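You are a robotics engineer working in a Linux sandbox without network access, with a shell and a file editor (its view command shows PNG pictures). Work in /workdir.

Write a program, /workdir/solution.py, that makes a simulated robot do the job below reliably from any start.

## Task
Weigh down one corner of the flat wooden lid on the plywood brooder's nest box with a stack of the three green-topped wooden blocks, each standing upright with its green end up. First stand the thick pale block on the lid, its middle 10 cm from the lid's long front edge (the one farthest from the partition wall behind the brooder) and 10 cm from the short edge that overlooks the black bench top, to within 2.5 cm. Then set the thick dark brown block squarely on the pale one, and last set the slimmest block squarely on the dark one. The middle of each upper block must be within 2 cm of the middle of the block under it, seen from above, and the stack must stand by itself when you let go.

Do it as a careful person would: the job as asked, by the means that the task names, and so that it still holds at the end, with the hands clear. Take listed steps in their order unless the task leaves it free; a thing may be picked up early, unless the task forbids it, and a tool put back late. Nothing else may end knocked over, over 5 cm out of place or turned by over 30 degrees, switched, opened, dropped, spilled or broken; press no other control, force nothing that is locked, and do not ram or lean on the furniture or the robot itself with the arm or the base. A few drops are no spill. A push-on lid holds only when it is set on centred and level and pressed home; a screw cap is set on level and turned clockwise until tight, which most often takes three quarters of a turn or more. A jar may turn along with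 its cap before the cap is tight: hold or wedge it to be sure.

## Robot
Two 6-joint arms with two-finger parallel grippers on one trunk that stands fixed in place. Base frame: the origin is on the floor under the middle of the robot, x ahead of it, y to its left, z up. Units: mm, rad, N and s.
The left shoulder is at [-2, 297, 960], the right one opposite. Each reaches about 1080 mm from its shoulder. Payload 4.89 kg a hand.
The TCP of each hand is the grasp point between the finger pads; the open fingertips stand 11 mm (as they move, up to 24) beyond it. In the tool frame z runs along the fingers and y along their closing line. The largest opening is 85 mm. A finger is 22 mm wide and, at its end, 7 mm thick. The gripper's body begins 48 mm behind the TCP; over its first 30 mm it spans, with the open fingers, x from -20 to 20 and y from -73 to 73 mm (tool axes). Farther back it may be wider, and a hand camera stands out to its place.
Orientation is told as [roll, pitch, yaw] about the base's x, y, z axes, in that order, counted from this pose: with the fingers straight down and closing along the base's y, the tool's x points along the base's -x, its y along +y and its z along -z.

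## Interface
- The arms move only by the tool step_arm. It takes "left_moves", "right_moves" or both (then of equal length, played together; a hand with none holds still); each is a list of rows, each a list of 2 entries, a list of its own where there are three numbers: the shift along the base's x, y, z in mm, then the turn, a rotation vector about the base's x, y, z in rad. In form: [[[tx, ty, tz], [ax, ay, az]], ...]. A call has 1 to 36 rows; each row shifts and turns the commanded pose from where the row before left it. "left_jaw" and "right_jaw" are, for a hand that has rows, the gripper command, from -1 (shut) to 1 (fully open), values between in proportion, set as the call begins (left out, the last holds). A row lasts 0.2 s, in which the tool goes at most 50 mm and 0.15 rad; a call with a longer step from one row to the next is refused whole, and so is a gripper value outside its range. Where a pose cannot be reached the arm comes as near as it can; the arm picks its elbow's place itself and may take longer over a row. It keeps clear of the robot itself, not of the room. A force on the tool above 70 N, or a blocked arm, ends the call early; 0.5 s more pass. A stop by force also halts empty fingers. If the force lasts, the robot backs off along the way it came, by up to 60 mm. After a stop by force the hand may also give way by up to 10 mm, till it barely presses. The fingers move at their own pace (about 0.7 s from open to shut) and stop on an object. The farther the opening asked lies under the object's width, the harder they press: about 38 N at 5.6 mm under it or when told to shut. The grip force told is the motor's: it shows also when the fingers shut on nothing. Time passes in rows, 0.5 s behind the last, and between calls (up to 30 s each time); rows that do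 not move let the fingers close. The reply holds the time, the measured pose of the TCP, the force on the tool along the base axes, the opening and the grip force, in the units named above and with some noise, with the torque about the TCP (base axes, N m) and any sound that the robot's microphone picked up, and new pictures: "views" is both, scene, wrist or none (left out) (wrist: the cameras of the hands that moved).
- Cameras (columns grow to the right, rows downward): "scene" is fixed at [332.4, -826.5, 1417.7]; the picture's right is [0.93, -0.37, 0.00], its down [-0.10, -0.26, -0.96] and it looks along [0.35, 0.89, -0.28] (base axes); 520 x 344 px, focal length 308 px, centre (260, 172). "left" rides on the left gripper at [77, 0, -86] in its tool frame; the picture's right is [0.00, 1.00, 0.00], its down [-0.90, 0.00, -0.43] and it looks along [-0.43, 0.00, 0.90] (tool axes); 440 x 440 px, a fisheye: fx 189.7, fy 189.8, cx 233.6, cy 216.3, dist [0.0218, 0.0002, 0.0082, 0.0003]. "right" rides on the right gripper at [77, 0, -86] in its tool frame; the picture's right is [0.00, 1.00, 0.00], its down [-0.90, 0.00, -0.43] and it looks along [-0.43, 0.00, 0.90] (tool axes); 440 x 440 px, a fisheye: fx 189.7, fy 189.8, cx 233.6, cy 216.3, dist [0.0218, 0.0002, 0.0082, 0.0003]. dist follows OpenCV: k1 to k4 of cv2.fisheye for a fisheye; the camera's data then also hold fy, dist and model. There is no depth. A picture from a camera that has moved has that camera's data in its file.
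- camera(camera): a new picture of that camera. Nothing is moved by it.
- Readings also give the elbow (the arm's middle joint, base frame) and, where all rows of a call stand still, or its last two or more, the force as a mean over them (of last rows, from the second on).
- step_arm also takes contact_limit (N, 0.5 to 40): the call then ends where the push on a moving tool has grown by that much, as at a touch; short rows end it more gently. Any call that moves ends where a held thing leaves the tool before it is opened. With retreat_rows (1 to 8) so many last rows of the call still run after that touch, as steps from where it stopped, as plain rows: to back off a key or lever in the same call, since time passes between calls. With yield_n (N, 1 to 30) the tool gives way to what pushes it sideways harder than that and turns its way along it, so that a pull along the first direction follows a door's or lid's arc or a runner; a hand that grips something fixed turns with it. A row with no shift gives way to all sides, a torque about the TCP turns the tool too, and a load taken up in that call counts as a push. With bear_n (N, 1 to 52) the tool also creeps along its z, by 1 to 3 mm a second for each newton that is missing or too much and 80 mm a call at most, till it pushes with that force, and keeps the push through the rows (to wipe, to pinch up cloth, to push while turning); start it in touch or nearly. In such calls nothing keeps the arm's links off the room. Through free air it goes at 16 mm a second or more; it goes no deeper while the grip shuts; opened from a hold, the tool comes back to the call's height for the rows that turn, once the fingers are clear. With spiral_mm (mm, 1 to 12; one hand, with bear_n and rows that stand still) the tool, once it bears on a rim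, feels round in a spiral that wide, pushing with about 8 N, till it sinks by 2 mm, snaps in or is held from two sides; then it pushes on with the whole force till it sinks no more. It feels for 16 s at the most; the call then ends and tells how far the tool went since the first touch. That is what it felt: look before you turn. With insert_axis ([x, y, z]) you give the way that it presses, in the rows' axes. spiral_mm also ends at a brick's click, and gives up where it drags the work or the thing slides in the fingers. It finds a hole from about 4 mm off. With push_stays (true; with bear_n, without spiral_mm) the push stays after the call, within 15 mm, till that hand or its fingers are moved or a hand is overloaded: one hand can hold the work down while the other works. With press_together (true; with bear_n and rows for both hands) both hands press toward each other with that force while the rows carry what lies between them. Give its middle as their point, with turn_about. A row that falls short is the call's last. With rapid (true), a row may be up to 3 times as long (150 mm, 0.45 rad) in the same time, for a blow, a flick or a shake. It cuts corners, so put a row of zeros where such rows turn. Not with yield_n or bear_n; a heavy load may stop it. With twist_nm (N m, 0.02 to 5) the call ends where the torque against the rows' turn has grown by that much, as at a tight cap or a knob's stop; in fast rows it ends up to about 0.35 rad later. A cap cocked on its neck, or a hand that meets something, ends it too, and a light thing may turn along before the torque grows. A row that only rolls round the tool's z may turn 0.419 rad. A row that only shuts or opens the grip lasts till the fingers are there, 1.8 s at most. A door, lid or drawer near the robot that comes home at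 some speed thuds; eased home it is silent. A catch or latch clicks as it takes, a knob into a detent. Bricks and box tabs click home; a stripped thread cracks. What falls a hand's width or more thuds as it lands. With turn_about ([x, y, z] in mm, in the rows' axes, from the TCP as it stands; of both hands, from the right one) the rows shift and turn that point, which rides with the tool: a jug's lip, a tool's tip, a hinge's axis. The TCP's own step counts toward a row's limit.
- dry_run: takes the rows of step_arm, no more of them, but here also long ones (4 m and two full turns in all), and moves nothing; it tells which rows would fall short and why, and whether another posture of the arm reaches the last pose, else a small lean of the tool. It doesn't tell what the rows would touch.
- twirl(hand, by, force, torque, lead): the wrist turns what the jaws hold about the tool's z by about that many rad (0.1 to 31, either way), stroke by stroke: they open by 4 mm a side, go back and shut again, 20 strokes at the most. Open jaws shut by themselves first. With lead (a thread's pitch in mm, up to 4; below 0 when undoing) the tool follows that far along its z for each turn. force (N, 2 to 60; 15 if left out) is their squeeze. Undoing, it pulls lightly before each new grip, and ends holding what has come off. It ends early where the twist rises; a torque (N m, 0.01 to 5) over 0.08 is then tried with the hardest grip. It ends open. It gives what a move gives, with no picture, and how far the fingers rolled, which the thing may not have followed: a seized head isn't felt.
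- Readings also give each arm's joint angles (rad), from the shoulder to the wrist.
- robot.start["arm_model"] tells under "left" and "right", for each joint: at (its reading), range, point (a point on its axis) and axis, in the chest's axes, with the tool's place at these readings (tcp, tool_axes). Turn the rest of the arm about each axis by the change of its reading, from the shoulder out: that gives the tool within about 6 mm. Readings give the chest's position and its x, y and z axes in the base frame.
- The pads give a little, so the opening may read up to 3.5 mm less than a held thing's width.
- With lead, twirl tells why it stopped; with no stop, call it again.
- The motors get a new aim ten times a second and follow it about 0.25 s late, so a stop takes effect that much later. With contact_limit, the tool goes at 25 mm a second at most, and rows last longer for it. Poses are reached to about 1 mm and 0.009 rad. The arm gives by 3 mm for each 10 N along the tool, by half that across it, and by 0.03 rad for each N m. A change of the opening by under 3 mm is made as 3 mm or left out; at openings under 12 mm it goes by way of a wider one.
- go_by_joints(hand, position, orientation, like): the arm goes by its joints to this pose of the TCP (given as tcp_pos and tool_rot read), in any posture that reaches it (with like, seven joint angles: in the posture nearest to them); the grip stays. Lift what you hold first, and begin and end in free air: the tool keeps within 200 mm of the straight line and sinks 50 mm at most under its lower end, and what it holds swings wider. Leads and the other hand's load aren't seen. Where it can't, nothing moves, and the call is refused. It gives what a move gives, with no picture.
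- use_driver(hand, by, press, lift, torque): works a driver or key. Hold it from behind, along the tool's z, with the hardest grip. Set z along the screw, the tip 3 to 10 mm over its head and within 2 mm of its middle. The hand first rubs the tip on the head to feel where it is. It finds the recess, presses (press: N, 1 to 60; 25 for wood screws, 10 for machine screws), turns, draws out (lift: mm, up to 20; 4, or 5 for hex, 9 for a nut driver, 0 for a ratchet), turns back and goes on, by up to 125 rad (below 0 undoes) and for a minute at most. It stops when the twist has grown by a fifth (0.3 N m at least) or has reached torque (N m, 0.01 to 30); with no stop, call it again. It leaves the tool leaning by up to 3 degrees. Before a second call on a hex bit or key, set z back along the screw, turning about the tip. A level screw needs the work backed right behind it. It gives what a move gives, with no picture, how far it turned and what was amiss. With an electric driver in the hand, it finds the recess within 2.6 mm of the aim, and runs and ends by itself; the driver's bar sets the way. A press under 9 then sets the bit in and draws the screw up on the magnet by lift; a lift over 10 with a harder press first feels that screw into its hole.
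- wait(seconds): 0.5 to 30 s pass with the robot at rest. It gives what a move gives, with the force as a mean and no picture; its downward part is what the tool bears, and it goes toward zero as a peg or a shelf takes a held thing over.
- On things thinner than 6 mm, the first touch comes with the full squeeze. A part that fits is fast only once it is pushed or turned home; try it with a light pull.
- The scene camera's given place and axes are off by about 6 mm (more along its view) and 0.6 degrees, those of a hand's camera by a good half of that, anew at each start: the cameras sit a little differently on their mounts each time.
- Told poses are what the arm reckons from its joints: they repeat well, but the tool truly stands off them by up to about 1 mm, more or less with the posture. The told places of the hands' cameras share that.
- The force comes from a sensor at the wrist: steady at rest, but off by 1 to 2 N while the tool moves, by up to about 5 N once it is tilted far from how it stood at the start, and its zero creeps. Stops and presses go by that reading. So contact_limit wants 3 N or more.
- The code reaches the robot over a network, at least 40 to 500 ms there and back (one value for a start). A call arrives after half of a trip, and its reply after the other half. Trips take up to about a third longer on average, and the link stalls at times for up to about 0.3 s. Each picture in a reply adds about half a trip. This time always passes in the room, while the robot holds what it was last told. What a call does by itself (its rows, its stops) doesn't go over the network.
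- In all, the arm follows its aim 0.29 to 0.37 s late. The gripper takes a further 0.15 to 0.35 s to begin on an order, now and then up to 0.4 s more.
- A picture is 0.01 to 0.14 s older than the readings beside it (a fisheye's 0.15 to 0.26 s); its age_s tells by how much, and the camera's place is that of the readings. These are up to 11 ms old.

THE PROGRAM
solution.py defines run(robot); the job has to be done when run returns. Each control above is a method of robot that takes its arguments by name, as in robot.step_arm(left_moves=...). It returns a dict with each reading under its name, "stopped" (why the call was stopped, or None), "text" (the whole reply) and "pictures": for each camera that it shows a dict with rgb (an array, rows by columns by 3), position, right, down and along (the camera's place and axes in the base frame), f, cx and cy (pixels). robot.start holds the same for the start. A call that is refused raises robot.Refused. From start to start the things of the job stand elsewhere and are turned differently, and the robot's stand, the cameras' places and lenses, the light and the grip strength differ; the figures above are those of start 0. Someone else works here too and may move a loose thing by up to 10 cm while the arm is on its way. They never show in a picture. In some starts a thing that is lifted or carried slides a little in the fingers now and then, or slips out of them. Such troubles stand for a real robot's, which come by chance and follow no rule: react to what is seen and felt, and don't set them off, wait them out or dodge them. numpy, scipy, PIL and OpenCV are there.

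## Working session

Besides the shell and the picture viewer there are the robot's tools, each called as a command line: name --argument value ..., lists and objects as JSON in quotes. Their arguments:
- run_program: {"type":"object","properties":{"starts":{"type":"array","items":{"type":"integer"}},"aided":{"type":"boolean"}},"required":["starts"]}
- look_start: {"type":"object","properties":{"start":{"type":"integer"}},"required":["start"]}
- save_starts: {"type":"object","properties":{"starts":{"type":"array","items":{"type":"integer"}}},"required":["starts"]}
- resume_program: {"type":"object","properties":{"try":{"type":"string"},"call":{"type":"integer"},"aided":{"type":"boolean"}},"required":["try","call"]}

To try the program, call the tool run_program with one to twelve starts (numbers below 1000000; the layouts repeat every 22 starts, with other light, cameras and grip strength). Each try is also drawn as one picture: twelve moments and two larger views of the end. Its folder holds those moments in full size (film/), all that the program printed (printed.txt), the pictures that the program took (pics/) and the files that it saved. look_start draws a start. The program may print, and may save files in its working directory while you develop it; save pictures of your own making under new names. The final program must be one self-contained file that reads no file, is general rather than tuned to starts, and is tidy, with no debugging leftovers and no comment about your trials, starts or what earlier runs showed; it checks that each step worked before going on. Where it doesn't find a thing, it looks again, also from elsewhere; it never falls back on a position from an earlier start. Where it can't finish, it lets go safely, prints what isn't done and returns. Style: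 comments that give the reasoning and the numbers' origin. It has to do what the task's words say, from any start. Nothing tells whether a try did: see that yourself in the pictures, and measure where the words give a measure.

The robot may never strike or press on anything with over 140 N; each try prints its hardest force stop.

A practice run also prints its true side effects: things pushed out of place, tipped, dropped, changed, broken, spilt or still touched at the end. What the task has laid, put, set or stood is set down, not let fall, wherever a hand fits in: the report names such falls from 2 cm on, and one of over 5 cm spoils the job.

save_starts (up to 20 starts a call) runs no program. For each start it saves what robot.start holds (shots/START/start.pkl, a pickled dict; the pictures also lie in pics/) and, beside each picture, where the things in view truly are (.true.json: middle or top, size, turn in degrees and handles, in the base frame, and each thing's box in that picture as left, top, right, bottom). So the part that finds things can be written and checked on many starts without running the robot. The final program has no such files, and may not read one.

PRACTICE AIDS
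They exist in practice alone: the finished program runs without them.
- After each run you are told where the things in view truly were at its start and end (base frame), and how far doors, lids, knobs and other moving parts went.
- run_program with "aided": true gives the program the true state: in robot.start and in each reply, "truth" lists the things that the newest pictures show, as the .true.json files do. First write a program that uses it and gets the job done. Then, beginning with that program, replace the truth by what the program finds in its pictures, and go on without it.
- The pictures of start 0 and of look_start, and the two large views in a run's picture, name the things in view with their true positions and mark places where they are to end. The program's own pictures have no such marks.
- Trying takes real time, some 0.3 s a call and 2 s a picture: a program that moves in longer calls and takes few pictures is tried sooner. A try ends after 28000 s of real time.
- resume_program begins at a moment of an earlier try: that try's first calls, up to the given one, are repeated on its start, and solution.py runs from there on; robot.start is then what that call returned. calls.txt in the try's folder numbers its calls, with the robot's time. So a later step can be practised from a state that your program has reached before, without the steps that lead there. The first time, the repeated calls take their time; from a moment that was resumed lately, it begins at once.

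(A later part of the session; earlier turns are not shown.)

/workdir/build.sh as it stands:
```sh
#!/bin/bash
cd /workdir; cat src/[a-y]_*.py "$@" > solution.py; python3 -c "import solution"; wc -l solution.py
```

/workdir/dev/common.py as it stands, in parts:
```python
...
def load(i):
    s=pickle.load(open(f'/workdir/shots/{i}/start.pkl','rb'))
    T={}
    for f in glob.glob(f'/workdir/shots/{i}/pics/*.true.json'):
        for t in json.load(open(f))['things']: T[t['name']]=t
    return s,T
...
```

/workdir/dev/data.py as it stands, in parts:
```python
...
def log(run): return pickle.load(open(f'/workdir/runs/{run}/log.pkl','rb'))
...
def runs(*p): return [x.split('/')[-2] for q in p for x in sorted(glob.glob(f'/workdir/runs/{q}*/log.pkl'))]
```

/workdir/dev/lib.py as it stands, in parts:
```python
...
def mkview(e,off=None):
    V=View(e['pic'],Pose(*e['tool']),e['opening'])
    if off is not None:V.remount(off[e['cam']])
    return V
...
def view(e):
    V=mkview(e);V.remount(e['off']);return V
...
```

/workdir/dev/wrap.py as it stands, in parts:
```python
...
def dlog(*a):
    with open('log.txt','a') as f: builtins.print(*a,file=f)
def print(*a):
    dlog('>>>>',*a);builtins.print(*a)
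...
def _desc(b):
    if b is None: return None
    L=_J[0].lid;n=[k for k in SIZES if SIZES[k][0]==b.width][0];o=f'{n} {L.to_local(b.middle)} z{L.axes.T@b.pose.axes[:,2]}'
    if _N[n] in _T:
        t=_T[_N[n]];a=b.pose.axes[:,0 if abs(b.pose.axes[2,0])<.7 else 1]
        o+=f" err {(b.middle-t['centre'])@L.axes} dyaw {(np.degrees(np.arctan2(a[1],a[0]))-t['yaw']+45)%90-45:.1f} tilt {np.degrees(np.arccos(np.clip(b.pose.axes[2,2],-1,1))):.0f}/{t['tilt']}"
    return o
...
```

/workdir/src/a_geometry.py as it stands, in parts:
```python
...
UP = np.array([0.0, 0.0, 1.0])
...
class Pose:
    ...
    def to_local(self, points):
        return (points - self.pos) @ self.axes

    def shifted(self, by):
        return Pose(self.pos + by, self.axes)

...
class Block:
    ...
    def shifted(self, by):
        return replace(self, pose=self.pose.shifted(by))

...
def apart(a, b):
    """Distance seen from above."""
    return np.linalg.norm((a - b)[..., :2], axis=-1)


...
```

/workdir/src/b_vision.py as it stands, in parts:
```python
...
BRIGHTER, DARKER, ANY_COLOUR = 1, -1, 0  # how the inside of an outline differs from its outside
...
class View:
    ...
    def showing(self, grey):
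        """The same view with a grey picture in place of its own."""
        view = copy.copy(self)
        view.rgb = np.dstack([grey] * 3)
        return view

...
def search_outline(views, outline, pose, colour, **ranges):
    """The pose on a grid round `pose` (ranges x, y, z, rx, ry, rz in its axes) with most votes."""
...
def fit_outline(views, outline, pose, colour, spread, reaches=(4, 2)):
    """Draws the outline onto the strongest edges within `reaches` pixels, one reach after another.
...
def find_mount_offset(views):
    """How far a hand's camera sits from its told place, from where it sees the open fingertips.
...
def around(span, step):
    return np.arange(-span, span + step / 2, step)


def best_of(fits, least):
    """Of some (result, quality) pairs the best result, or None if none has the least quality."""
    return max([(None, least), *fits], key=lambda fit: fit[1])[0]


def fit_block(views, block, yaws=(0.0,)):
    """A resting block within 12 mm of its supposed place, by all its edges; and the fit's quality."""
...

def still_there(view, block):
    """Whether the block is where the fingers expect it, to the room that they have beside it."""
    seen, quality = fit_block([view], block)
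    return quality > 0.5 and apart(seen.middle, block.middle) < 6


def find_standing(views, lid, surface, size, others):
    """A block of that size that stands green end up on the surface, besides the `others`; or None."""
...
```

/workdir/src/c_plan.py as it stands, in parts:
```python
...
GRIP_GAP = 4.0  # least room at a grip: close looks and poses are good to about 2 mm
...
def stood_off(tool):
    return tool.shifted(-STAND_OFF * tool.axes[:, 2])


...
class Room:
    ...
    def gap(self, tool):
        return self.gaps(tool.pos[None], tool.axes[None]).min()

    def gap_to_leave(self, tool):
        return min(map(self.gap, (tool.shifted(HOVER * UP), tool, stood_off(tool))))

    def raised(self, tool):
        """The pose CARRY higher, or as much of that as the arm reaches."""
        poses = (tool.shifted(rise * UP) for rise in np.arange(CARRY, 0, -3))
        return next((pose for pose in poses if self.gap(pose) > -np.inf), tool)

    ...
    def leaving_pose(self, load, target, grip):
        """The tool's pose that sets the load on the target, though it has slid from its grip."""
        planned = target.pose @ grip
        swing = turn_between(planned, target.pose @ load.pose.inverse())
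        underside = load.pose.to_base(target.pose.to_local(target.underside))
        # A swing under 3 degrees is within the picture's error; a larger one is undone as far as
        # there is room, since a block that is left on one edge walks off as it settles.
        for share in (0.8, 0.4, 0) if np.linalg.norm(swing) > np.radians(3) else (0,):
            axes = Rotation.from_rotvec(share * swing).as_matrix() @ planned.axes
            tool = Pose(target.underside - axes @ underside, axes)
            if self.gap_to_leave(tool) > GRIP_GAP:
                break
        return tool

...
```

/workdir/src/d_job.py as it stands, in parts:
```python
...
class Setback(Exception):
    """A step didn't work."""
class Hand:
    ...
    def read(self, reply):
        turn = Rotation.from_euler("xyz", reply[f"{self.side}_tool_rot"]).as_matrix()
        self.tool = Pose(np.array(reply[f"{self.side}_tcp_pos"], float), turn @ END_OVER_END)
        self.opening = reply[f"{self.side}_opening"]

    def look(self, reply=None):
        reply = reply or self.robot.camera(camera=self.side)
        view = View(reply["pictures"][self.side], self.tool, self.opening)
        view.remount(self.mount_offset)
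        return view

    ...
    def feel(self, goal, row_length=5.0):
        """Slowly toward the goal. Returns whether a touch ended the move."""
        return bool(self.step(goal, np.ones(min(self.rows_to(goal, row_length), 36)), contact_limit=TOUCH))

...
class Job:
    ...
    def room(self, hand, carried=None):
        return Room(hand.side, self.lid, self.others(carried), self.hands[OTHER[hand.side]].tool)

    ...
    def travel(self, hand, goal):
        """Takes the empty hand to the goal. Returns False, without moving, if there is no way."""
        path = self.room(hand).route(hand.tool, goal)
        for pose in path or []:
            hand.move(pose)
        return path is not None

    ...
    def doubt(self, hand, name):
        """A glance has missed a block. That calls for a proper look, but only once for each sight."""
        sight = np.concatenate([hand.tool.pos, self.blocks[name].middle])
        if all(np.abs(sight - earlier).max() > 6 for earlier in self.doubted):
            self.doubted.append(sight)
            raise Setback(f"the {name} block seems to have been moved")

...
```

```bash
cd /workdir && cat src/d_job.py
```

```text
# ------------------------------------------------------------------------------------------------
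# The job
# ------------------------------------------------------------------------------------------------

MOST_SETBACKS = 9  # three for each block
OPEN, SHUT = 1.0, -1.0
TOUCH = 5.0  # N: above the 1 to 2 N by which the sensor errs while the tool moves

# Where the hands look from: a place in the lid's frame, the yaw they face and their tilt (degrees).
PARK = {"left": ((-100, -160, 170), 90, 20), "right": ((600, 200, 160), 180, 15)}
CORNER_LOOKOUT = (-60, -20, 150), 90, 20
BENCH_LOOKOUTS = [((220, 20, 80), 90, 25), ((170, 185, -100), 90, 15), ((380, 185, -100), 90, 15),
                  ((400, 50, -100), 90, 15), ((160, 50, -100), 90, 15), ((275, 240, -110), 90, 25)]
LID_LOOKOUTS = [((100, 120, 200), 150, 45), ((-50, -70, 260), 110, 45), ((-230, -70, 160), 110, 40)]


class Setback(Exception):
    """A step didn't work."""


class Hand:
    def __init__(self, robot, side):
        self.robot, self.side = robot, side
        self.load = None  # the block in the fingers, in the tool's frame
        self.mount_offset = np.zeros(3)
        self.read(robot.start)

    def read(self, reply):
        turn = Rotation.from_euler("xyz", reply[f"{self.side}_tool_rot"]).as_matrix()
        self.tool = Pose(np.array(reply[f"{self.side}_tcp_pos"], float), turn @ END_OVER_END)
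        self.opening = reply[f"{self.side}_opening"]

    def look(self, reply=None):
        reply = reply or self.robot.camera(camera=self.side)
        view = View(reply["pictures"][self.side], self.tool, self.opening)
        view.remount(self.mount_offset)
        return view

    def play(self, rows, **options):
        """Returns why the rows were stopped, if they were."""
        try:
            reply = self.robot.step_arm(**{f"{self.side}_moves": rows}, **options)
        except self.robot.Refused as why:
            raise Setback(f"a move was refused: {why}") from why
        self.read(reply)
        return reply["stopped"]

    def step(self, goal, shares, **options):
        """Goes straight to the goal in rows of these shares."""
        whole = np.array([goal.pos - self.tool.pos, turn_between(self.tool, goal)])
        return self.play([(share * whole).tolist() for share in shares / np.sum(shares)], **options)

    def rows_to(self, goal, row_length):
        turn = np.linalg.norm(turn_between(self.tool, goal))
        return int(max(np.linalg.norm(goal.pos - self.tool.pos) / row_length, turn / 0.11)) + 1

    def move(self, goal):
        """Through free air, gathering and losing speed over four rows; at half speed with a load."""
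        count = min(self.rows_to(goal, 20 if self.load else 40) + 3, 36)
        ramp = np.minimum(np.arange(1, count + 1), 4)
        stopped = self.step(goal, np.minimum(ramp, ramp[::-1]))
        if stopped or np.linalg.norm(goal.pos - self.tool.pos) > 6:
            raise Setback(stopped or f"the {self.side} hand fell short")

    def feel(self, goal, row_length=5.0):
        """Slowly toward the goal. Returns whether a touch ended the move."""
        return bool(self.step(goal, np.ones(min(self.rows_to(goal, row_length), 36)), contact_limit=TOUCH))

    def set_jaws(self, command):
        self.step(self.tool, np.ones(1), **{f"{self.side}_jaw": command})

    def has_load(self):
        # The pads give by up to 3.5 mm; a block caught askew reads too wide.
        return self.load is not None and -4 < self.opening - self.load.width < 3

    def check_load(self):
        """Sees how the load sits now. Returns how far it has slid since the last look."""
        if not self.has_load():
            raise Setback("the block has left the fingers")
        before = replace(self.load, pose=self.tool @ self.load.pose)
        # An upright block is in plain view; if its outline doesn't fit, it hangs askew from the
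        # pads' lowest corners, 12 mm under the TCP.
        hanging = before.shifted((self.tool.pos[2] - 12 - before.pose.pos[2]) * UP)
        now = find_held(self.look(), before) or (hanging if before.upright else before)
        self.load = replace(now, pose=self.tool.inverse() @ now.pose)
        return np.linalg.norm(now.middle - before.middle)

    def stroke(self, shift):
        """From a touch: bears down by 6 mm, which is about 20 N, draws along and lifts off."""
        steps = [-2 * UP] * 3 + [shift / 20] * 20 + [3 * UP] * 8
        return self.play([[step.tolist(), [0.0, 0.0, 0.0]] for step in steps])


class Job:
    """The left arm, on the nest box's side, looks and stacks; the right one helps on the bench."""

    def __init__(self, robot):
        self.robot = robot
        self.hands = {side: Hand(robot, side) for side in SHOULDERS}
        self.lid = None
        self.site = None  # the foot of the stack
        self.blocks = {}  # by name, where each was last seen or left
        self.missing = set(SIZES)
        self.doubted = []

    def others(self, name):
        return [block for other, block in self.blocks.items() if other != name]

    def room(self, hand, carried=None):
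        return Room(hand.side, self.lid, self.others(carried), self.hands[OTHER[hand.side]].tool)

    def lookout(self, place, yaw, tilt):
        return self.lid @ Pose(np.array(place, float), tool_axes(heading(np.radians(yaw)), tilt))

    def travel(self, hand, goal):
        """Takes the empty hand to the goal. Returns False, without moving, if there is no way."""
        path = self.room(hand).route(hand.tool, goal)
        for pose in path or []:
            hand.move(pose)
        return path is not None

    def park(self, side):
        hand, park = self.hands[side], self.lookout(*PARK[side])
        if np.linalg.norm(hand.tool.pos - park.pos) > 10 and not self.travel(hand, park):
            raise Setback(f"the {side} arm can't get out of the way")

    # Finding things

    def survey(self):
        """Finds the lid from above, then measures it and the cameras' mounts from closer by."""
        left, right = self.hands.values()
        views = {hand: [hand.look(self.robot.start)] for hand in (left, right)}
        for ahead, yaw in ((500, 0.0), (420, 0.4), (560, -0.3)):
            # Higher than the hands start, so over all furniture, and looking in from both sides.
            right.move(Pose(np.array([ahead - 30, -220, 1490]), tool_axes(heading(yaw + 0.5), 30)))
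            left.move(Pose(np.array([ahead + 20, 220, 1490]), tool_axes(heading(yaw - 0.3), 30)))
            for hand in views:
                views[hand].append(hand.look())
            self.lid = find_lid([views[left][-1], views[right][-1]])
            if self.lid:
                break
        else:
            raise Setback("the nest box isn't to be seen")
        for hand, lookout in ((left, CORNER_LOOKOUT), (right, PARK["right"]), (left, BENCH_LOOKOUTS[0])):
            if self.travel(hand, self.lookout(*lookout)):
                views[hand].append(hand.look())
        for hand in views:
            hand.mount_offset = find_mount_offset(views[hand])
            for view in views[hand]:
                view.remount(hand.mount_offset)
        self.lid = fit_lid(views[left][1:], self.lid) or self.lid
        self.site = choose_site(self.room(left))

    def inspect(self, name):
        """Measures a block from close by. If two looks don't show it there, it counts as missing."""
        self.park("right")
        hand, block = self.hands["left"], self.blocks[name]
        reached = (pose for pose in self.room(hand).viewpoints(block) if self.travel(hand, pose))
        for widely, _ in zip((False, True), reached):
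            found = locate(hand.look(), block, widely)
            if found:
                self.blocks[name] = found
                return True
        self.missing.add(name)
        return False

    def search(self):
        """Looks for the missing blocks, from one lookout after another, on the bench and the lid."""
        self.park("right")
        hand, brightness = self.hands["left"], {}
        for surface, lookouts in ((BENCH_TOP, BENCH_LOOKOUTS), (LID_TOP, LID_LOOKOUTS)):
            views = []
            for lookout in lookouts:
                if not self.missing or not self.travel(hand, self.lookout(*lookout)):
                    continue
                views.append(hand.look())
                # Without its green top to go by, a block's outline has to agree in three pictures.
                finders = [find_standing, find_fallen] if len(views) >= 3 else [find_standing]
                for find, name in itertools.product(finders, SIZES):
                    known = [block for other, block in self.blocks.items() if other not in self.missing]
                    if name in self.missing and (found := find(views, self.lid, surface, SIZES[name], known)):
                        self.blocks[name], brightness[name] = found, side_brightness(views, found)
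                        self.missing.remove(name)
        if self.missing:
            raise Setback(f"not to be seen: the {' and the '.join(sorted(self.missing))} block")
        # The thick blocks differ too little in size to be told apart by that.
        if brightness.get("pale", np.inf) < brightness.get("dark", 0):
            self.blocks.update(pale=self.blocks["dark"].resized(*SIZES["pale"]),
                               dark=self.blocks["pale"].resized(*SIZES["dark"]))

    def look_round(self):
        """Finds all blocks afresh. One that bears another hides its top, but that one vouches for it."""
        tops = []
        for name in sorted(self.blocks.keys() - self.missing, key=lambda name: -self.blocks[name].middle[2]):
            if any(apart(top, self.blocks[name].middle) < 40 for top in tops) or self.inspect(name):
                tops.append(self.blocks[name].middle)
        self.search()

    def doubt(self, hand, name):
        """A glance has missed a block. That calls for a proper look, but only once for each sight."""
        sight = np.concatenate([hand.tool.pos, self.blocks[name].middle])
        if all(np.abs(sight - earlier).max() > 6 for earlier in self.doubted):
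            self.doubted.append(sight)
            raise Setback(f"the {name} block seems to have been moved")

    # Moving blocks

    def take(self, hand, name, block, grip):
        tool = block.pose @ grip
        if not self.travel(hand, self.room(hand).raised(stood_off(tool))):
            raise Setback(f"there is no way to the {name} block")
        # A block may be moved at any time, so the hand looks before each stretch and goes by feel.
        for pose in (stood_off(tool), tool):
            if not still_there(hand.look(), block):
                self.doubt(hand, name)
            if hand.feel(pose):
                raise Setback(f"the hand met something on its way to the {name} block")
        hand.set_jaws(SHUT)
        hand.load = replace(block, pose=grip.inverse())
        if not hand.has_load():
            raise Setback(f"the fingers haven't shut squarely on the {name} block")

    def carry(self, hand, room, target, grip):
        """Brings the lifted load over a target on the bench, or beside one on the lid."""
        for _ in range(4):
            leaving = room.leaving_pose(hand.load, target, grip)
            # With under 15 mm left above the pads, the next slide could drop it on the stack.
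            insecure = on_lid(self.lid, target) and hand.load.pose.inverse().pos[2] > -15
            if insecure or room.gap(leaving.shifted(HOVER * UP)) == -np.inf:
                raise Setback("the block has slid too far in the fingers")
            path = room.route(hand.tool, room.entry(leaving), hand.load)
            if path is None:
                raise Setback("there is no way for the block")
            for pose in path:
                hand.move(pose)
                if hand.check_load() > 10:
                    break  # the rest of the way is planned anew
            else:
                return
        raise Setback("the block keeps sliding")

    def bring_over_stack(self, hand, room, target, grip):
        for name, base in self.blocks.items():
            if np.linalg.norm(base.pose.pos - target.underside) < 10:
                seen = locate(hand.look(), base)
                if not seen or apart(seen.middle, base.middle) > 8:
                    self.doubt(hand, name)
        hand.move(room.raised(room.leaving_pose(hand.load, target, grip)))
        hand.check_load()

    def set_down(self, hand, name, target, grip):
        self.blocks[name] = target
        leaving = self.room(hand, name).leaving_pose(hand.load, target, grip)
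        hand.feel(leaving.shifted(min(HOVER, hand.tool.pos[2] - leaving.pos[2]) * UP))
        # Heights from pictures are good to 4 mm. The hand feels 10 mm farther, also if the block
        # hasn't slid as it seemed to, and a touch that comes much too soon has to come twice.
        slide = max(leaving.pos[2] - (target.pose @ grip).pos[2], 0)
        for _ in range(2):
            if not hand.feel(leaving.shifted(-(slide + 10) * UP), row_length=1.5):
                raise Setback(f"there is nothing under the {name} block")
            if hand.tool.pos[2] < leaving.pos[2] + 8:
                break
        hand.set_jaws(OPEN)
        hand.load = None
        hand.move(stood_off(hand.tool))

    def set_aside(self, hand, name, source, grip):
        """Sets down a load that can't go on: right under the hand, or else where it was taken."""
        room, way = self.room(hand, name), hand.tool.pos - (source.pose @ grip).pos
        spot = source.shifted(way * (1, 1, 0))
        if not (within(INNER_BENCH, self.lid.to_local(spot.middle)) and clear_of(spot, self.others(name), 15)
                and room.gap_to_leave(spot.pose @ grip) > 2 * GRIP_GAP):
            spot = source
        leaving = spot.pose @ grip
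        if (np.linalg.norm(hand.tool.pos - room.raised(leaving).pos) > 10
                or np.linalg.norm(turn_between(hand.tool, leaving)) > 0.1):
            self.carry(hand, room, spot, grip)
        self.set_down(hand, name, spot, grip)

    def transfer(self, name, move):
        hand = self.hands[move.room.side]
        self.park(OTHER[hand.side])
        self.take(hand, name, move.source, move.grip)
        room = self.room(hand, name)
        try:
            hand.move(room.raised(hand.tool))
            hand.check_load()
            self.carry(hand, room, move.target, move.grip)
            if on_lid(self.lid, move.target):
                self.bring_over_stack(hand, room, move.target, move.grip)
            self.set_down(hand, name, move.target, move.grip)
        except Setback:
            if hand.has_load():
                self.set_aside(hand, name, move.source, move.grip)
            raise
        if not self.inspect(name):
            raise Setback(f"the {name} block hasn't stayed where it was set")

    def pull(self, name, room, tool, shift):
        hand = self.hands[room.side]
        self.park(OTHER[hand.side])
        hand.set_jaws(SHUT)
        if not self.travel(hand, tool.shifted(CARRY * UP)):
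            raise Setback(f"there is no way to the {name} block")
        hand.feel(tool.shifted(HOVER * UP))
        if not hand.feel(tool.shifted(-10 * UP), row_length=1.5) or hand.stroke(shift):
            raise Setback(f"the {name} block can't be drawn out")
        self.blocks[name] = self.blocks[name].shifted(shift - 5 * unit(shift))  # the arm gives by 5 mm
        hand.move(tool.shifted(shift + CARRY * UP))
        hand.set_jaws(OPEN)
        if not self.inspect(name):
            self.search()

    def let_go(self):
        """Leaves both hands open and clear. What one still pinches is lowered till it rests."""
        for hand in self.hands.values():
            hand.load = None
            if hand.opening < 82:
                hand.set_jaws(SHUT)
                if hand.opening > 10:
                    hand.feel(hand.tool.shifted((self.lid.pos[2] + BENCH - hand.tool.pos[2]) * UP))
                else:  # the fingers could push over what fell if they opened beside it
                    hand.feel(self.room(hand).raised(hand.tool))
                hand.set_jaws(OPEN)
            if self.room(hand).distance(hand.tool.pos) < 100:
                if self.room(hand).gap(stood_off(hand.tool)) > 0:
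                    hand.feel(stood_off(hand.tool))
                hand.feel(self.room(hand).raised(hand.tool))

    # The stack

    def next_goal(self):
        """The blocks that aren't yet stacked, in their order, and where the first of them belongs."""
        todo, base = list(SIZES), self.site
        while todo:
            block = self.blocks[todo[0]]
            goal = replace(block, pose=base.shifted(block.length * UP))
            # Of the task's 25 and 20 mm, 8 are left for the pictures' error; squarely is 10 degrees.
            near = np.linalg.norm(block.pose.pos - goal.pose.pos) < (17 if todo[0] == "pale" else 12)
            square = todo[0] == "pale" or np.abs(block.pose.axes[:, 0] @ base.axes).max() > np.cos(np.radians(10))
            if not (block.upright and near and square):
                return todo, goal
            todo, base = todo[1:], block.pose
        return [], None

    def bring(self, name, goals):
        """Does one move that brings the block nearer to one of the goals. Returns False if none does."""
        measured = self.inspect(name)
        block = self.blocks[name]
        if block.upright and not measured:
            raise Setback(f"the {name} block isn't where it was")
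        rooms = [Room(side, self.lid, self.others(name), self.lookout(*PARK[OTHER[side]])) for side in self.hands]
        # A fallen block whose outline doesn't fit from close by lies askew, so it is drawn out too.
        if measured and (move := plan(rooms, block, self.others(name), goals)):
            self.transfer(name, move)
        elif not on_lid(self.lid, block) and (pull := plan_pull(rooms, block)):
            self.pull(name, *pull)
        else:
            return False
        return True

    def advance(self, todo, goal):
        def spots(name):
            return bench_spots(self.lid, self.blocks[name], self.others(name), standing=True)

        def distance(block):
            return apart(block.middle, self.blocks[todo[0]].middle)

        strays = [name for name in todo if on_lid(self.lid, self.blocks[name])]
        if strays and strays != todo[:1]:  # what is on the lid out of turn goes back, from the top down
            highest = max(strays, key=lambda name: self.blocks[name].middle[2])
            errands = [(highest, spots(highest))]
        else:  # if the next block can't be moved, a neighbour within the hand's length may hem it in
            errands = [(todo[0], [goal])] + [
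                (name, [spot for spot in spots(name) if distance(spot) > distance(self.blocks[name]) + 25])
                for name in todo[1:] if distance(self.blocks[name]) < HAND]
        if not any(self.bring(name, goals) for name, goals in errands if goals):
            raise Setback("no grip reaches the next block")

    def stack(self):
        """Works from what is seen, not from a list of steps, so that any setback is made good."""
        in_doubt, setbacks = True, 0
        for _ in range(30):
            try:
                if in_doubt:
                    self.let_go()
                    self.look_round()
                    in_doubt = False
                todo, goal = self.next_goal()
                if not todo:
                    return
                self.advance(todo, goal)
            except Setback as why:
                in_doubt, setbacks = True, setbacks + 1
                if setbacks > MOST_SETBACKS:
                    raise
                print(f"Looking again: {why}.")
        raise Setback("the blocks don't stay where they are set")


def run(robot):
    job = Job(robot)
    try:
        job.survey()
        job.stack()
        print("Done: the pale, the dark and the slim block stand stacked on the lid's corner.")
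    except Setback as why:
        if job.lid:
            with contextlib.suppress(Setback):
                job.let_go()
        todo = list(SIZES) if len(job.blocks) < len(SIZES) else job.next_goal()[0] or sorted(job.missing)
        print(f"Not done ({why}). Still to be stacked: {', '.join(todo)}.")
```

```bash
cd /workdir && cat dev/wrap.py dev/drop.py dev/t25.py dev/sum.sh; cat dev/data.py; ls runs | tail -30
```

```text
# ---------------- development wrapper ----------------
import pickle,builtins,inspect as _ins,time as _time,traceback
np.set_printoptions(precision=1,suppress=True,linewidth=220,floatmode='fixed',sign=' ')
def dlog(*a):
    with open('log.txt','a') as f: builtins.print(*a,file=f)
def print(*a):
    dlog('>>>>',*a);builtins.print(*a)
_T={};_LOG=[];_J=[];_N=dict(pale='ash turning blank',dark='walnut turning blank',slim='beech turning blank');_S={'n':0}
def _tl():
    l=_T['nest box lid'];d=np.array(_T[_N['slim']]['centre'])-np.array(l['centre'])
    ax=upright_axes(np.arctan2(d[1],d[0])+np.arctan2(19.5,627));c=np.array(l['centre'])+ax@(237.5,-198.5,0);c[2]=l['foot_top_z'][0]+13
    return Pose(c,ax)
class _Rob:
    def __init__(s,r): s.r=r;s.start=r.start;s.Refused=r.Refused;s.note(r.start)
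    def note(s,rep):
        for t in rep.get('truth') or []: _T[t['name']]=t
        if 'TL' not in _S and 'nest box lid' in _T and _N['slim'] in _T: _S['TL']=_tl()
        return rep
    def camera(s,camera):
        rep=s.note(s.r.camera(camera=camera));h=_J[0].hands[camera];tag=_ins.stack()[2].function
        _LOG.append(dict(tag=tag,cam=camera,pic=dict(rep['pictures'][camera]),truth=dict(_T),tool=(h.tool.pos,h.tool.axes),opening=h.opening,off=h.mount_offset,
            lid=_J[0].lid and (_J[0].lid.pos,_J[0].lid.axes),blocks={n:(b.pose.pos,b.pose.axes) for n,b in _J[0].blocks.items()},missing=set(_J[0].missing),load=h.load and (h.load.pose.pos,h.load.pose.axes,h.load.width,h.load.length)))
        dlog('  pic',len(_LOG)-1,tag);return rep
    def step_arm(s,**k):
        rep=s.note(s.r.step_arm(**k));h='left' if 'left_moves' in k else 'right';L=_J[0].lid;p=np.array(rep[h+'_tcp_pos'])
        extra=[x for x in rep if x not in s.start and 'joints allow' not in x and 'mean' not in x and not x.startswith(('stop','hardest'))]
        dlog('/'.join(f.function for f in _ins.stack()[4:1:-1]),h[0],rep['t'],np.round(L.to_local(p) if L else p),(rep['stopped'] or '')[11:70],'F',rep[h+'_wrist_force'],'o',rep[h+'_opening'],extra or '')
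        return rep
def _desc(b):
    if b is None: return None
    L=_J[0].lid;n=[k for k in SIZES if SIZES[k][0]==b.width][0];o=f'{n} {L.to_local(b.middle)} z{L.axes.T@b.pose.axes[:,2]}'
    if _N[n] in _T:
        t=_T[_N[n]];a=b.pose.axes[:,0 if abs(b.pose.axes[2,0])<.7 else 1]
        o+=f" err {(b.middle-t['centre'])@L.axes} dyaw {(np.degrees(np.arctan2(a[1],a[0]))-t['yaw']+45)%90-45:.1f} tilt {np.degrees(np.arccos(np.clip(b.pose.axes[2,2],-1,1))):.0f}/{t['tilt']}"
    return o
def _wrap(name):
    f=globals()[name]
    def g(*a,**k):
        t0=_time.time();r=f(*a,**k);dt=round(_time.time()-t0,1)
        if name=='plan': dlog('  plan',dt,r and (r.room.side,'tilt',round(np.degrees(np.arctan2(r.grip.axes[0,2],-r.grip.axes[2,2]))),r.grip.pos,_J[0].lid.to_local(r.target.middle),_J[0].lid.axes.T@r.target.pose.axes[:,2]))
        elif name=='plan_pull': dlog('  plan_pull',dt,r and (r[0].side,_J[0].lid.to_local(r[1].at(*SHUT_TIP)),r[1].axes[:,2]@_J[0].lid.axes,r[2]@_J[0].lid.axes))
        elif name=='still_there': b,q=fit_block([a[0]],a[1]);dlog('  still',r,round(q,2),(b.middle-a[1].middle)@_J[0].lid.axes,_desc(b))
        elif name=='fit_outline': _S['q']=r[1]
        elif name=='fit_lid': dlog('  lid',round(_S['q'],2),r and 'TL' in _S and (_S['TL'].to_local(r.at(-100,100,0)),np.degrees(turn_between(_S['TL'],r))))
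        elif name=='find_mount_offset': dlog('  mount',round(_S['q'],2),r)
        else: dlog('  '+name,dt,'q%.2f'%_S['q'],_desc(r))
        return r
    globals()[name]=g
for _n in ('plan','plan_pull','locate','still_there','find_held','find_standing','find_fallen','fit_outline','fit_lid','find_mount_offset'): _wrap(_n)
_init=Job.__init__
def _i(s,r): _J.append(s);_init(s,r)
Job.__init__=_i
_run=run
def run(robot):
    _S['rng']=np.random.default_rng(int(np.asarray(robot.start['pictures']['left']['rgb']).sum()))
    try: _run(_Rob(robot))
    except Exception: dlog(traceback.format_exc());raise
    finally: pickle.dump(_LOG,open('log.pkl','wb'))

_dropped=set();_carry=Job.carry
def _c(s,hand,room,target,grip):
    w=hand.load.width;rng=_S['rng']
    if w not in _dropped and on_lid(s.lid,target):
        _dropped.add(w);hand.move(hand.tool.shifted(70*UP))
        for _ in range(200):
            mid=s.lid.at(rng.uniform(110,260),rng.uniform(190,290),BENCH+rng.uniform(140,200))
            ax=Rotation.from_rotvec(heading(rng.uniform(0,6.28))*rng.uniform(.65,.9)).as_matrix()@upright_axes(rng.uniform(-.6,.6))@hand.tool.axes
            P=Pose(mid-ax@hand.load.middle,ax)
            if room.gaps(*sweep(hand.tool,P),hand.load).min()>12 and all(apart(mid,b.middle)>110 for b in s.blocks.values() if b.width!=w):
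                hand.move(P);break
        hand.set_jaws(OPEN);dlog('DROP',w);hand.set_jaws(SHUT)
        raise Setback('test drop')
    return _carry(s,hand,room,target,grip)
Job.carry=_c
def print(*a): dlog('>>>>',*a)
from lib import *
from common import load
import os
tips = np.concatenate([cuboid((0, y, -8), (10.5, 3, 18), 2) for y in (46, -46)], 1);tips = tips[:, tips[0, :, 2] > -10]
def mo(views,k):
    view = copy.copy(views[-1]);view.pose, view.opening = view.told, None
    view.rgb = np.max([v.rgb for v in views], 0);grey=view.rgb.mean(-1)
    sil=view.showing(cv2.GaussianBlur(np.maximum(grey,k*np.percentile(grey,90)),(0,0),1)) if k else view
    grid = np.arange(-14, 15, 2.0)
    tool = search_outline([sil], tips, view.tool, DARKER, x=grid, y=grid, z=grid)
    tool, q = fit_outline([view], tips, tool, DARKER, (5, 5, 5, 0, 0, 0))
    return -view.tool.to_local(tool.pos),round(q,2)
R={0:[],.25:[],.33:[]}
for r in runs('009','010','011','019'):
    L=log(r);n=int(r[9:])
    for c,m in (('left',3),('right',2)):
        V=[mkview(e) for e in [e for e in L if e['cam']==c][:m]]
        if n<40: s,_=load(n);V=[Hand(types.SimpleNamespace(start=s),c).look(s)]+V
        res={k:mo(V,k) for k in R}
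        for k in R:R[k].append(res[k][1])
        if max(np.abs(res[k][0]-res[0][0]).max() for k in R)>.7 or min(x[1] for x in res.values())<.46: print(r,c[0],*[f'{a}{q}' for a,q in res.values()])
for k in R: print(k,len(R[k]),np.sort(R[k])[:8]*100)
#!/bin/bash
for d in /workdir/runs/$1*/; do echo "== $(basename $d)"; grep -E '>>>>|DROP|plan|find_fallen|leant|blocked|reach' $d/log.txt | python3 -c "
import sys,re
o=[]
for l in sys.stdin:
    l=re.sub(r' +',' ',l.strip())
    if l.startswith('plan_pull'): o.append('PULL' if 'None' not in l else 'nopull')
    elif l.startswith('plan'):
        if 'None' in l: o.append('noplan')
        else:
            n=[float(x) for x in re.findall(r'-?\d+\.?\d*',l)];o.append(('l' if 'left' in l else 'r')+'%d'%n[1]+('L' if n[7]>0 else 'S' if n[10]>.9 else '_'))
    elif l.startswith('find_fallen'): o.append('ff:None' if 'None' in l else 'ff(%s)'%','.join('%.0f'%float(x) for x in re.findall(r'-?\d+\.\d',l[l.index('['):])[:2]))
    elif l.startswith('>>>>'):
        if 'test drop' not in l:o.append('<'+re.sub(r'Looking again: |stopped in row.*?: |; the comm.*|the |block ','',l[5:])[:44]+'>')
    elif l.startswith('DROP'): o.append('DROP')
    else: o.append('!!'+l[:170])
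print(*o)"; done
import pickle,glob,numpy as np,cv2
def log(run): return pickle.load(open(f'/workdir/runs/{run}/log.pkl','rb'))
RUNS=[f'004_start{i}' for i in range(12)]+[f'005_start{i}' for i in range(12,24)]
RUNS6=[f'006_start{i}' for i in (1,6,14,16,18,20,22)]
RUNS7=[f'007_start{i}' for i in (1,6,8,12,14,16,18,20,22)]
def mont(out,ims,cols,labels=None,scale=1):
    ims=[cv2.resize(i,None,fx=scale,fy=scale,interpolation=cv2.INTER_CUBIC) for i in ims]
    ims=[np.dstack([i]*3) if i.ndim==2 else i for i in ims]
    H=max(i.shape[0] for i in ims);W=max(i.shape[1] for i in ims)
    rows=-(-len(ims)//cols);M=np.zeros((H*rows,W*cols,3),np.uint8)
    for k,i in enumerate(ims):
        i=np.ascontiguousarray(i[:,:,::-1])
        if labels: cv2.putText(i,str(labels[k]),(4,16),0,.5,(0,255,255),1)
        M[k//cols*H:k//cols*H+i.shape[0],k%cols*W:k%cols*W+i.shape[1]]=i
    cv2.imwrite('/workdir/v/'+out,M)
def runs(*p): return [x.split('/')[-2] for q in p for x in sorted(glob.glob(f'/workdir/runs/{q}*/log.pkl'))]
011_start40
011_start41
011_start42
011_start43
011_start44
011_start45
011_start46
011_start47
011_start48
011_start49
011_start50
011_start51
012_start0
012_start4
012_start6
013_start4
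014_start6
015_start0
016_start10
016_start2
017_start10
017_start2
018_start19
018_start2
019_start0
019_start2
019_start3
019_start4
019_start7
019_start9
```

```bash
cd /workdir && cp -r src src_019 && python3 - <<'E'
import re
def sub(f,a,b):
    s=open(f).read();assert s.count(a)==1,(f,a,s.count(a));open(f,'w').write(s.replace(a,b))
sub('src/b_vision.py','''    grid = np.arange(-14, 15, 2.0)
    tool = search_outline([view], tips, view.tool, DARKER, x=grid, y=grid, z=grid)
    tool, quality = fit_outline([view], tips, tool, DARKER, (5, 5, 5, 0, 0, 0))
    return -view.tool.to_local(tool.pos) if quality > 0.4 else np.zeros(3)
''','''    grey, grid, fits = view.rgb.mean(-1), around(14, 2), []
    # Stripes on the fingers can pass for their edges, so it is also tried with dark greys made alike.
    for floor in np.percentile(grey, 90) * np.array([0, 1 / 4, 1 / 3], np.float32):
        plain = view.showing(cv2.GaussianBlur(np.maximum(grey, floor), (0, 0), 1))
        tool = search_outline([plain], tips, view.tool, DARKER, x=grid, y=grid, z=grid)
        fits.append(fit_outline([view], tips, tool, DARKER, (5, 5, 5, 0, 0, 0)))
    return -view.tool.to_local((best_of(fits, 0.4) or view.tool).pos)
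''')
sub('src/c_plan.py','''            if self.gap_to_leave(tool) > GRIP_GAP:
                break
''','''            if min(self.gap_to_leave(tool), self.gap(Pose(planned.pos, axes))) > GRIP_GAP:
                break
''')
sub('src/d_job.py','''        """From a touch: bears down by 6 mm, which is about 20 N, draws along and lifts off."""
        steps = [-2 * UP] * 3 + [shift / 20] * 20 + [3 * UP] * 8
''','''        """From a touch: bears down by 8 mm, which is about 25 N, draws along and lifts off."""
        steps = [-2 * UP] * 4 + [(shift - 2 * UP) / 20] * 20 + [3 * UP] * 8  # a tilted block settles
''')
sub('src/d_job.py','MOST_SETBACKS = 9  # three for each block','MOST_SETBACKS = 12  # four for each block')
sub('src/d_job.py','for _ in range(30):','for _ in range(40):')
E
cat > dev/t26.py <<'E'
from lib import *
from common import load
import lib
for r in runs('009','010','011','019'):
    L=log(r);n=int(r[9:]);o=[]
    for c,m in (('left',3),('right',2)):
        V=[mkview(e) for e in [e for e in L if e['cam']==c][:m]]
        if n<40: s,_=load(n);V=[Hand(types.SimpleNamespace(start=s),c).look(s)]+V
        Q=[];f=lib.fit_outline
        def g(*a,**k):
            x=f(*a,**k);Q.append(round(x[1]*100));return x
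        lib.fit_outline=g;off=lib.find_mount_offset(V);lib.fit_outline=f
        o.append(f'{off} {Q}')
    print(r,*o)
E
cd dev; export OMP_NUM_THREADS=1 OPENBLAS_NUM_THREADS=1; time python3 t26.py; grep -h "still False" ../runs/01[2-9]*/log.txt | cut -c1-200
```

```text
009_start1 [ 1.6  0.5 -4.2] [55, 55, 55] [ 1.0  0.0  6.8] [58, 58, 58]
009_start12 [-1.0  1.3  5.3] [53, 54, 53] [-0.2  0.1 -3.0] [49, 49, 49]
009_start14 [-3.7 -2.0  5.9] [57, 56, 56] [ 3.6  1.8 -1.1] [34, 49, 50]
009_start16 [-2.6  3.3 -0.3] [57, 58, 58] [ 0.4 -0.6  1.4] [33, 51, 38]
009_start18 [-5.9 -1.8  3.4] [56, 56, 56] [ 2.9 -2.5 -5.4] [60, 58, 58]
009_start20 [ 5.9  3.6 -8.0] [61, 58, 58] [-2.5  1.6 -0.9] [53, 52, 52]
009_start22 [ 3.5 -1.6 -3.7] [59, 59, 59] [ 0.4 -0.3 -2.6] [42, 55, 53]
009_start24 [ 1.1 -1.1 -3.3] [58, 58, 58] [ 1.1 -0.6  3.6] [54, 54, 54]
009_start25 [-3.1  1.1  2.7] [53, 58, 58] [-4.7  0.7  4.6] [31, 41, 53]
009_start5 [-2.8  1.6  0.9] [58, 58, 58] [ 2.1 -0.8 -4.1] [34, 54, 50]
009_start6 [-5.2  3.0  5.1] [60, 56, 56] [ 2.4 -0.8 -3.6] [53, 52, 53]
009_start8 [ 0.7 -0.5 -6.1] [56, 55, 54] [ 1.0 -0.0  3.6] [54, 53, 53]
010_start0 [-1.9 -4.1 -6.5] [58, 61, 61] [ 3.3  1.3 -8.9] [39, 50, 50]
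010_start10 [-4.9  3.1 -2.2] [58, 58, 58] [-3.1 -3.0  6.9] [53, 53, 53]
010_start11 [ 0.6  5.4  4.0] [53, 54, 57] [-4.8  0.7 -2.5] [47, 52, 52]
010_start2 [ 3.5 -1.8 -4.8] [53, 52, 53] [ 3.1 -1.5  4.7] [56, 57, 58]
010_start3 [-0.4  0.2  2.0] [58, 54, 58] [ 5.7  1.7 -2.4] [34, 49, 49]
010_start4 [ 3.4  1.6 -1.4] [58, 57, 57] [-6.1  1.7  4.0] [44, 44, 38]
010_start7 [-4.3  0.3  0.9] [51, 55, 55] [-0.7  0.6  5.5] [47, 53, 53]
010_start9 [-0.0  4.4  0.7] [55, 58, 58] [ 0.3 -0.2  0.2] [53, 53, 53]
011_start40 [  3.9   2.0 -11.9] [56, 55, 55] [-3.6  0.8  4.5] [39, 50, 53]
011_start41 [-5.1  6.2  1.4] [56, 56, 56] [-1.4  1.2 -2.9] [40, 40, 53]
011_start42 [-0.3 -6.3  0.2] [58, 58, 58] [ 2.7 -2.2  1.5] [43, 53, 54]
011_start43 [-0.9  0.0 -3.9] [61, 58, 58] [-1.4 -0.2 -2.1] [54, 54, 54]
011_start44 [-2.5 -1.7  5.1] [58, 58, 59] [ 1.6 -0.7 -2.3] [54, 51, 51]
011_start45 [ 1.4 -1.7 -2.9] [55, 53, 53] [-0.2  4.3 -2.4] [57, 57, 57]
011_start46 [ 0.1  1.1 -1.0] [58, 58, 58] [-1.6 -0.4 -5.6] [56, 59, 59]
011_start47 [-6.1  2.6  3.7] [63, 63, 61] [ 3.1  4.5 -9.0] [53, 56, 56]
011_start48 [ 1.4  1.5 -4.6] [58, 56, 57] [ 2.0  1.2 -0.3] [40, 40, 55]
011_start49 [-4.1  1.3 -3.3] [56, 56, 56] [-4.3  1.9  6.3] [33, 48, 47]
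011_start50 [-3.4  0.1  1.0] [55, 58, 58] [-1.9 -0.4 -1.2] [58, 58, 58]
011_start51 [-4.5  2.4  7.3] [60, 59, 59] [ 0.8  0.2 -3.8] [56, 56, 53]
019_start0 [-1.6 -3.9 -6.8] [59, 61, 61] [ 3.4  1.3 -8.9] [39, 50, 50]
019_start2 [ 3.3 -1.7 -5.1] [58, 54, 58] [ 3.1 -1.3  4.7] [57, 60, 58]
019_start3 [-0.5 -0.3  2.3] [59, 58, 54] [ 5.8  1.4 -2.4] [33, 48, 48]
019_start4 [ 3.4  1.7 -1.2] [57, 56, 57] [-3.9  0.5  0.7] [43, 43, 34]
019_start7 [-4.5  0.3  0.9] [57, 53, 53] [-1.0  0.4  5.3] [47, 49, 49]
019_start9 [-0.1  4.6  0.7] [56, 59, 59] [ 0.1 -0.3  0.0] [53, 53, 53]
  still False 0.9 [ 1.8  5.7 -5.9] pale [ 139.0  276.9 -292.8] z[-0.1  1.0  0.0] err [ 0.3  5.2 -7.4] dyaw -0.0 tilt 90/90
  still False 0.85 [ 1.9  6.3 -6.5] pale [ 139.0  277.2 -293.0] z[-0.1  1.0  0.0] err [ 0.2  5.5 -7.6] dyaw -0.0 tilt 90/90
  still False 0.78 [ 2.2  6.2 -6.1] pale [ 139.2  277.1 -292.6] z[-0.1  1.0  0.0] err [ 0.4  5.4 -7.2] dyaw -0.0 tilt 90/90
  still False 0.93 [ 2.0  5.8 -6.0] pale [ 139.1  276.8 -293.0] z[-0.1  1.0  0.0] err [ 0.3  5.2 -7.6] dyaw 0.0 tilt 90/90
  still False 0.75 [ 2.1  6.2 -5.9] pale [ 139.3  277.3 -292.9] z[-0.1  1.0  0.0] err [ 0.5  5.6 -7.5] dyaw 0.0 tilt 90/90
  still False 0.66 [ 4.9  6.4 -6.1] slim [ 168.1  184.5 -301.5] z[-0.8 -0.7  0.0] err [ 3.5  5.3 -7.2] dyaw -17.4 tilt 90/90
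  still False 0.6 [-0.1  6.9 -5.4] slim [ 130.3  321.7 -294.4] z[ 0.1 -1.0  0.0] err [-0.7 -2.6 -9.7] dyaw 5.5 tilt 90/83
  still False 0.75 [-1.0 10.2 -4.9] slim [ 130.1  322.2 -291.8] z[ 0.1 -1.0  0.0] err [-0.9 -2.1 -7.1] dyaw 4.2 tilt 90/83
  still False 0.64 [-1.0 10.2 -0.9] slim [ 130.0  322.2 -287.8] z[ 0.1 -1.0  0.0] err [-1.0 -2.1 -3.1] dyaw 4.2 tilt 90/83
  still False 0.75 [-0.7  7.7 -4.8] slim [ 130.3  321.8 -293.8] z[ 0.1 -1.0  0.0] err [-0.7 -2.5 -9.0] dyaw 4.5 tilt 90/83
  still False 0.57 [-2.3  7.8 -1.1] slim [ 128.6  321.9 -290.0] z[ 0.1 -1.0  0.0] err [-2.4 -2.4 -5.3] dyaw 6.2 tilt 90/83
  still False 0.95 [-4.4 -8.5  5.9] dark [ 271.9  255.1 -283.7] z[ 0.7  0.7  0.0] err [-1.5 -2.9  2.3] dyaw -14.2 tilt 90/90
  still False 0.79 [-5.2  3.7  0.2] pale [ 193.9  251.9 -285.4] z[ 0.9 -0.4  0.0] err [-6.4  1.4  0.1] dyaw 0.3 tilt 90/90
  still False 0.88 [ 0.5  8.8 -2.1] slim [ 137.7  321.2 -293.7] z[-0.9  0.3  0.0] err [-0.5 -0.1 -0.2] dyaw 0.8 tilt 90/90
  still False 0.87 [-0.3 11.8 -2.8] slim [ 136.8  321.6 -294.5] z[-0.9  0.3  0.0] err [-1.4  0.4 -0.9] dyaw 1.2 tilt 90/90
  still False 0.91 [ 0.6 11.3 -1.4] slim [ 137.8  321.1 -293.1] z[-0.9  0.4  0.0] err [-0.4 -0.2  0.4] dyaw 0.6 tilt 90/90
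  still False 0.4 [-0.5  3.0  5.4] dark [ 214.1  334.1 -277.2] z[ 0.1  1.0  0.0] err [ 0.3  6.9  1.1] dyaw -3.6 tilt 90/83
  still False 0.49 [-1.2 -3.4  2.7] dark [ 213.8  327.0 -278.0] z[ 0.1  1.0  0.0] err [ 0.0 -0.2  0.3] dyaw -0.4 tilt 90/83
  still False 0.39 [-1.4  6.1  4.6] dark [ 214.1  335.3 -276.3] z[ 0.1  1.0  0.0] err [ 0.3  8.2  2.0] dyaw -3.7 tilt 90/83
real	1m25.297s
user	1m14.987s
sys	0m11.837s
```

```bash
cd /workdir && grep -h "still True" runs/009*/log.txt runs/010*/log.txt runs/019*/log.txt | python3 -c "
import sys,re,numpy as np
R=[]
for l in sys.stdin:
    n=[float(x) for x in re.findall(r'-?\d+\.\d+',l)]
    if len(n)>=13: R.append(n[:13])
R=np.array(R);print(len(R));U=R[R[:,9]>.9];print(len(U))
np.set_printoptions(precision=2,suppress=True)
print('q',np.percentile(U[:,0],[0,5,50]));print('shift',np.abs(U[:,1:4]).max(0),U[:,1:4].std(0));print('err',np.abs(U[:,10:13]).max(0),U[:,10:13].std(0),U[:,10:13].mean(0))
print('old err',np.abs(U[:,10:13]-U[:,1:4]).max(0),(U[:,10:13]-U[:,1:4]).std(0))
"
```

```text
427
331
q [0.54 0.68 0.78]
shift [3.2 4.8 4.7] [0.72 0.96 0.54]
err [4.1 3.9 3.5] [0.97 0.86 0.54] [-0.09  1.66 -0.13]
old err [2.4 3.4 4.3] [0.81 0.71 0.57]
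```

```bash
cd /workdir && python3 - <<'E'
def sub(f,a,b):
    s=open(f).read();assert s.count(a)==1,(f,a,s.count(a));open(f,'w').write(s.replace(a,b))
sub('src/b_vision.py','''def still_there(view, block):
    """Whether the block is where the fingers expect it, to the room that they have beside it."""
    seen, quality = fit_block([view], block)
    return quality > 0.5 and apart(seen.middle, block.middle) < 6


''','')
sub('src/d_job.py','''        tool = block.pose @ grip
        if not self.travel(hand, self.room(hand).raised(stood_off(tool))):
            raise Setback(f"there is no way to the {name} block")
        # A block may be moved at any time, so the hand looks before each stretch and goes by feel.
        for pose in (stood_off(tool), tool):
            if not still_there(hand.look(), block):
                self.doubt(hand, name)
            if hand.feel(pose):
''','''        if not self.travel(hand, self.room(hand).raised(block.pose @ stood_off(grip))):
            raise Setback(f"there is no way to the {name} block")
        # A block may be moved at any time, so the hand looks before each stretch and goes by feel.
        for stretch_end in (stood_off(grip), grip):
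            seen, quality = fit_block([hand.look()], block)
            if quality < 0.5 or apart(seen.middle, block.middle) > 6:  # the room beside a finger
                self.doubt(hand, name)
                if quality > 0.7:  # the two looks still differ; sideways, the closer one is better
                    across = block.pose.axes[:, 1]
                    block = block.shifted((seen.middle - block.middle) @ across * across)
            if hand.feel(block.pose @ stretch_end):
''')
sub('dev/wrap.py','''        elif name=='still_there': b,q=fit_block([a[0]],a[1]);dlog('  still',r,round(q,2),(b.middle-a[1].middle)@_J[0].lid.axes,_desc(b))
''','''        elif name=='fit_block':
            if _ins.currentframe().f_back.f_code.co_name=='take': b,q=r;dlog('  still',q>.5 and apart(b.middle,a[1].middle)<6,round(q,2),(b.middle-a[1].middle)@_J[0].lid.axes,_desc(b))
''')
sub('dev/wrap.py',"'still_there'","'fit_block'")
E
./build.sh dev/wrap.py
```

```text
1371 solution.py
```

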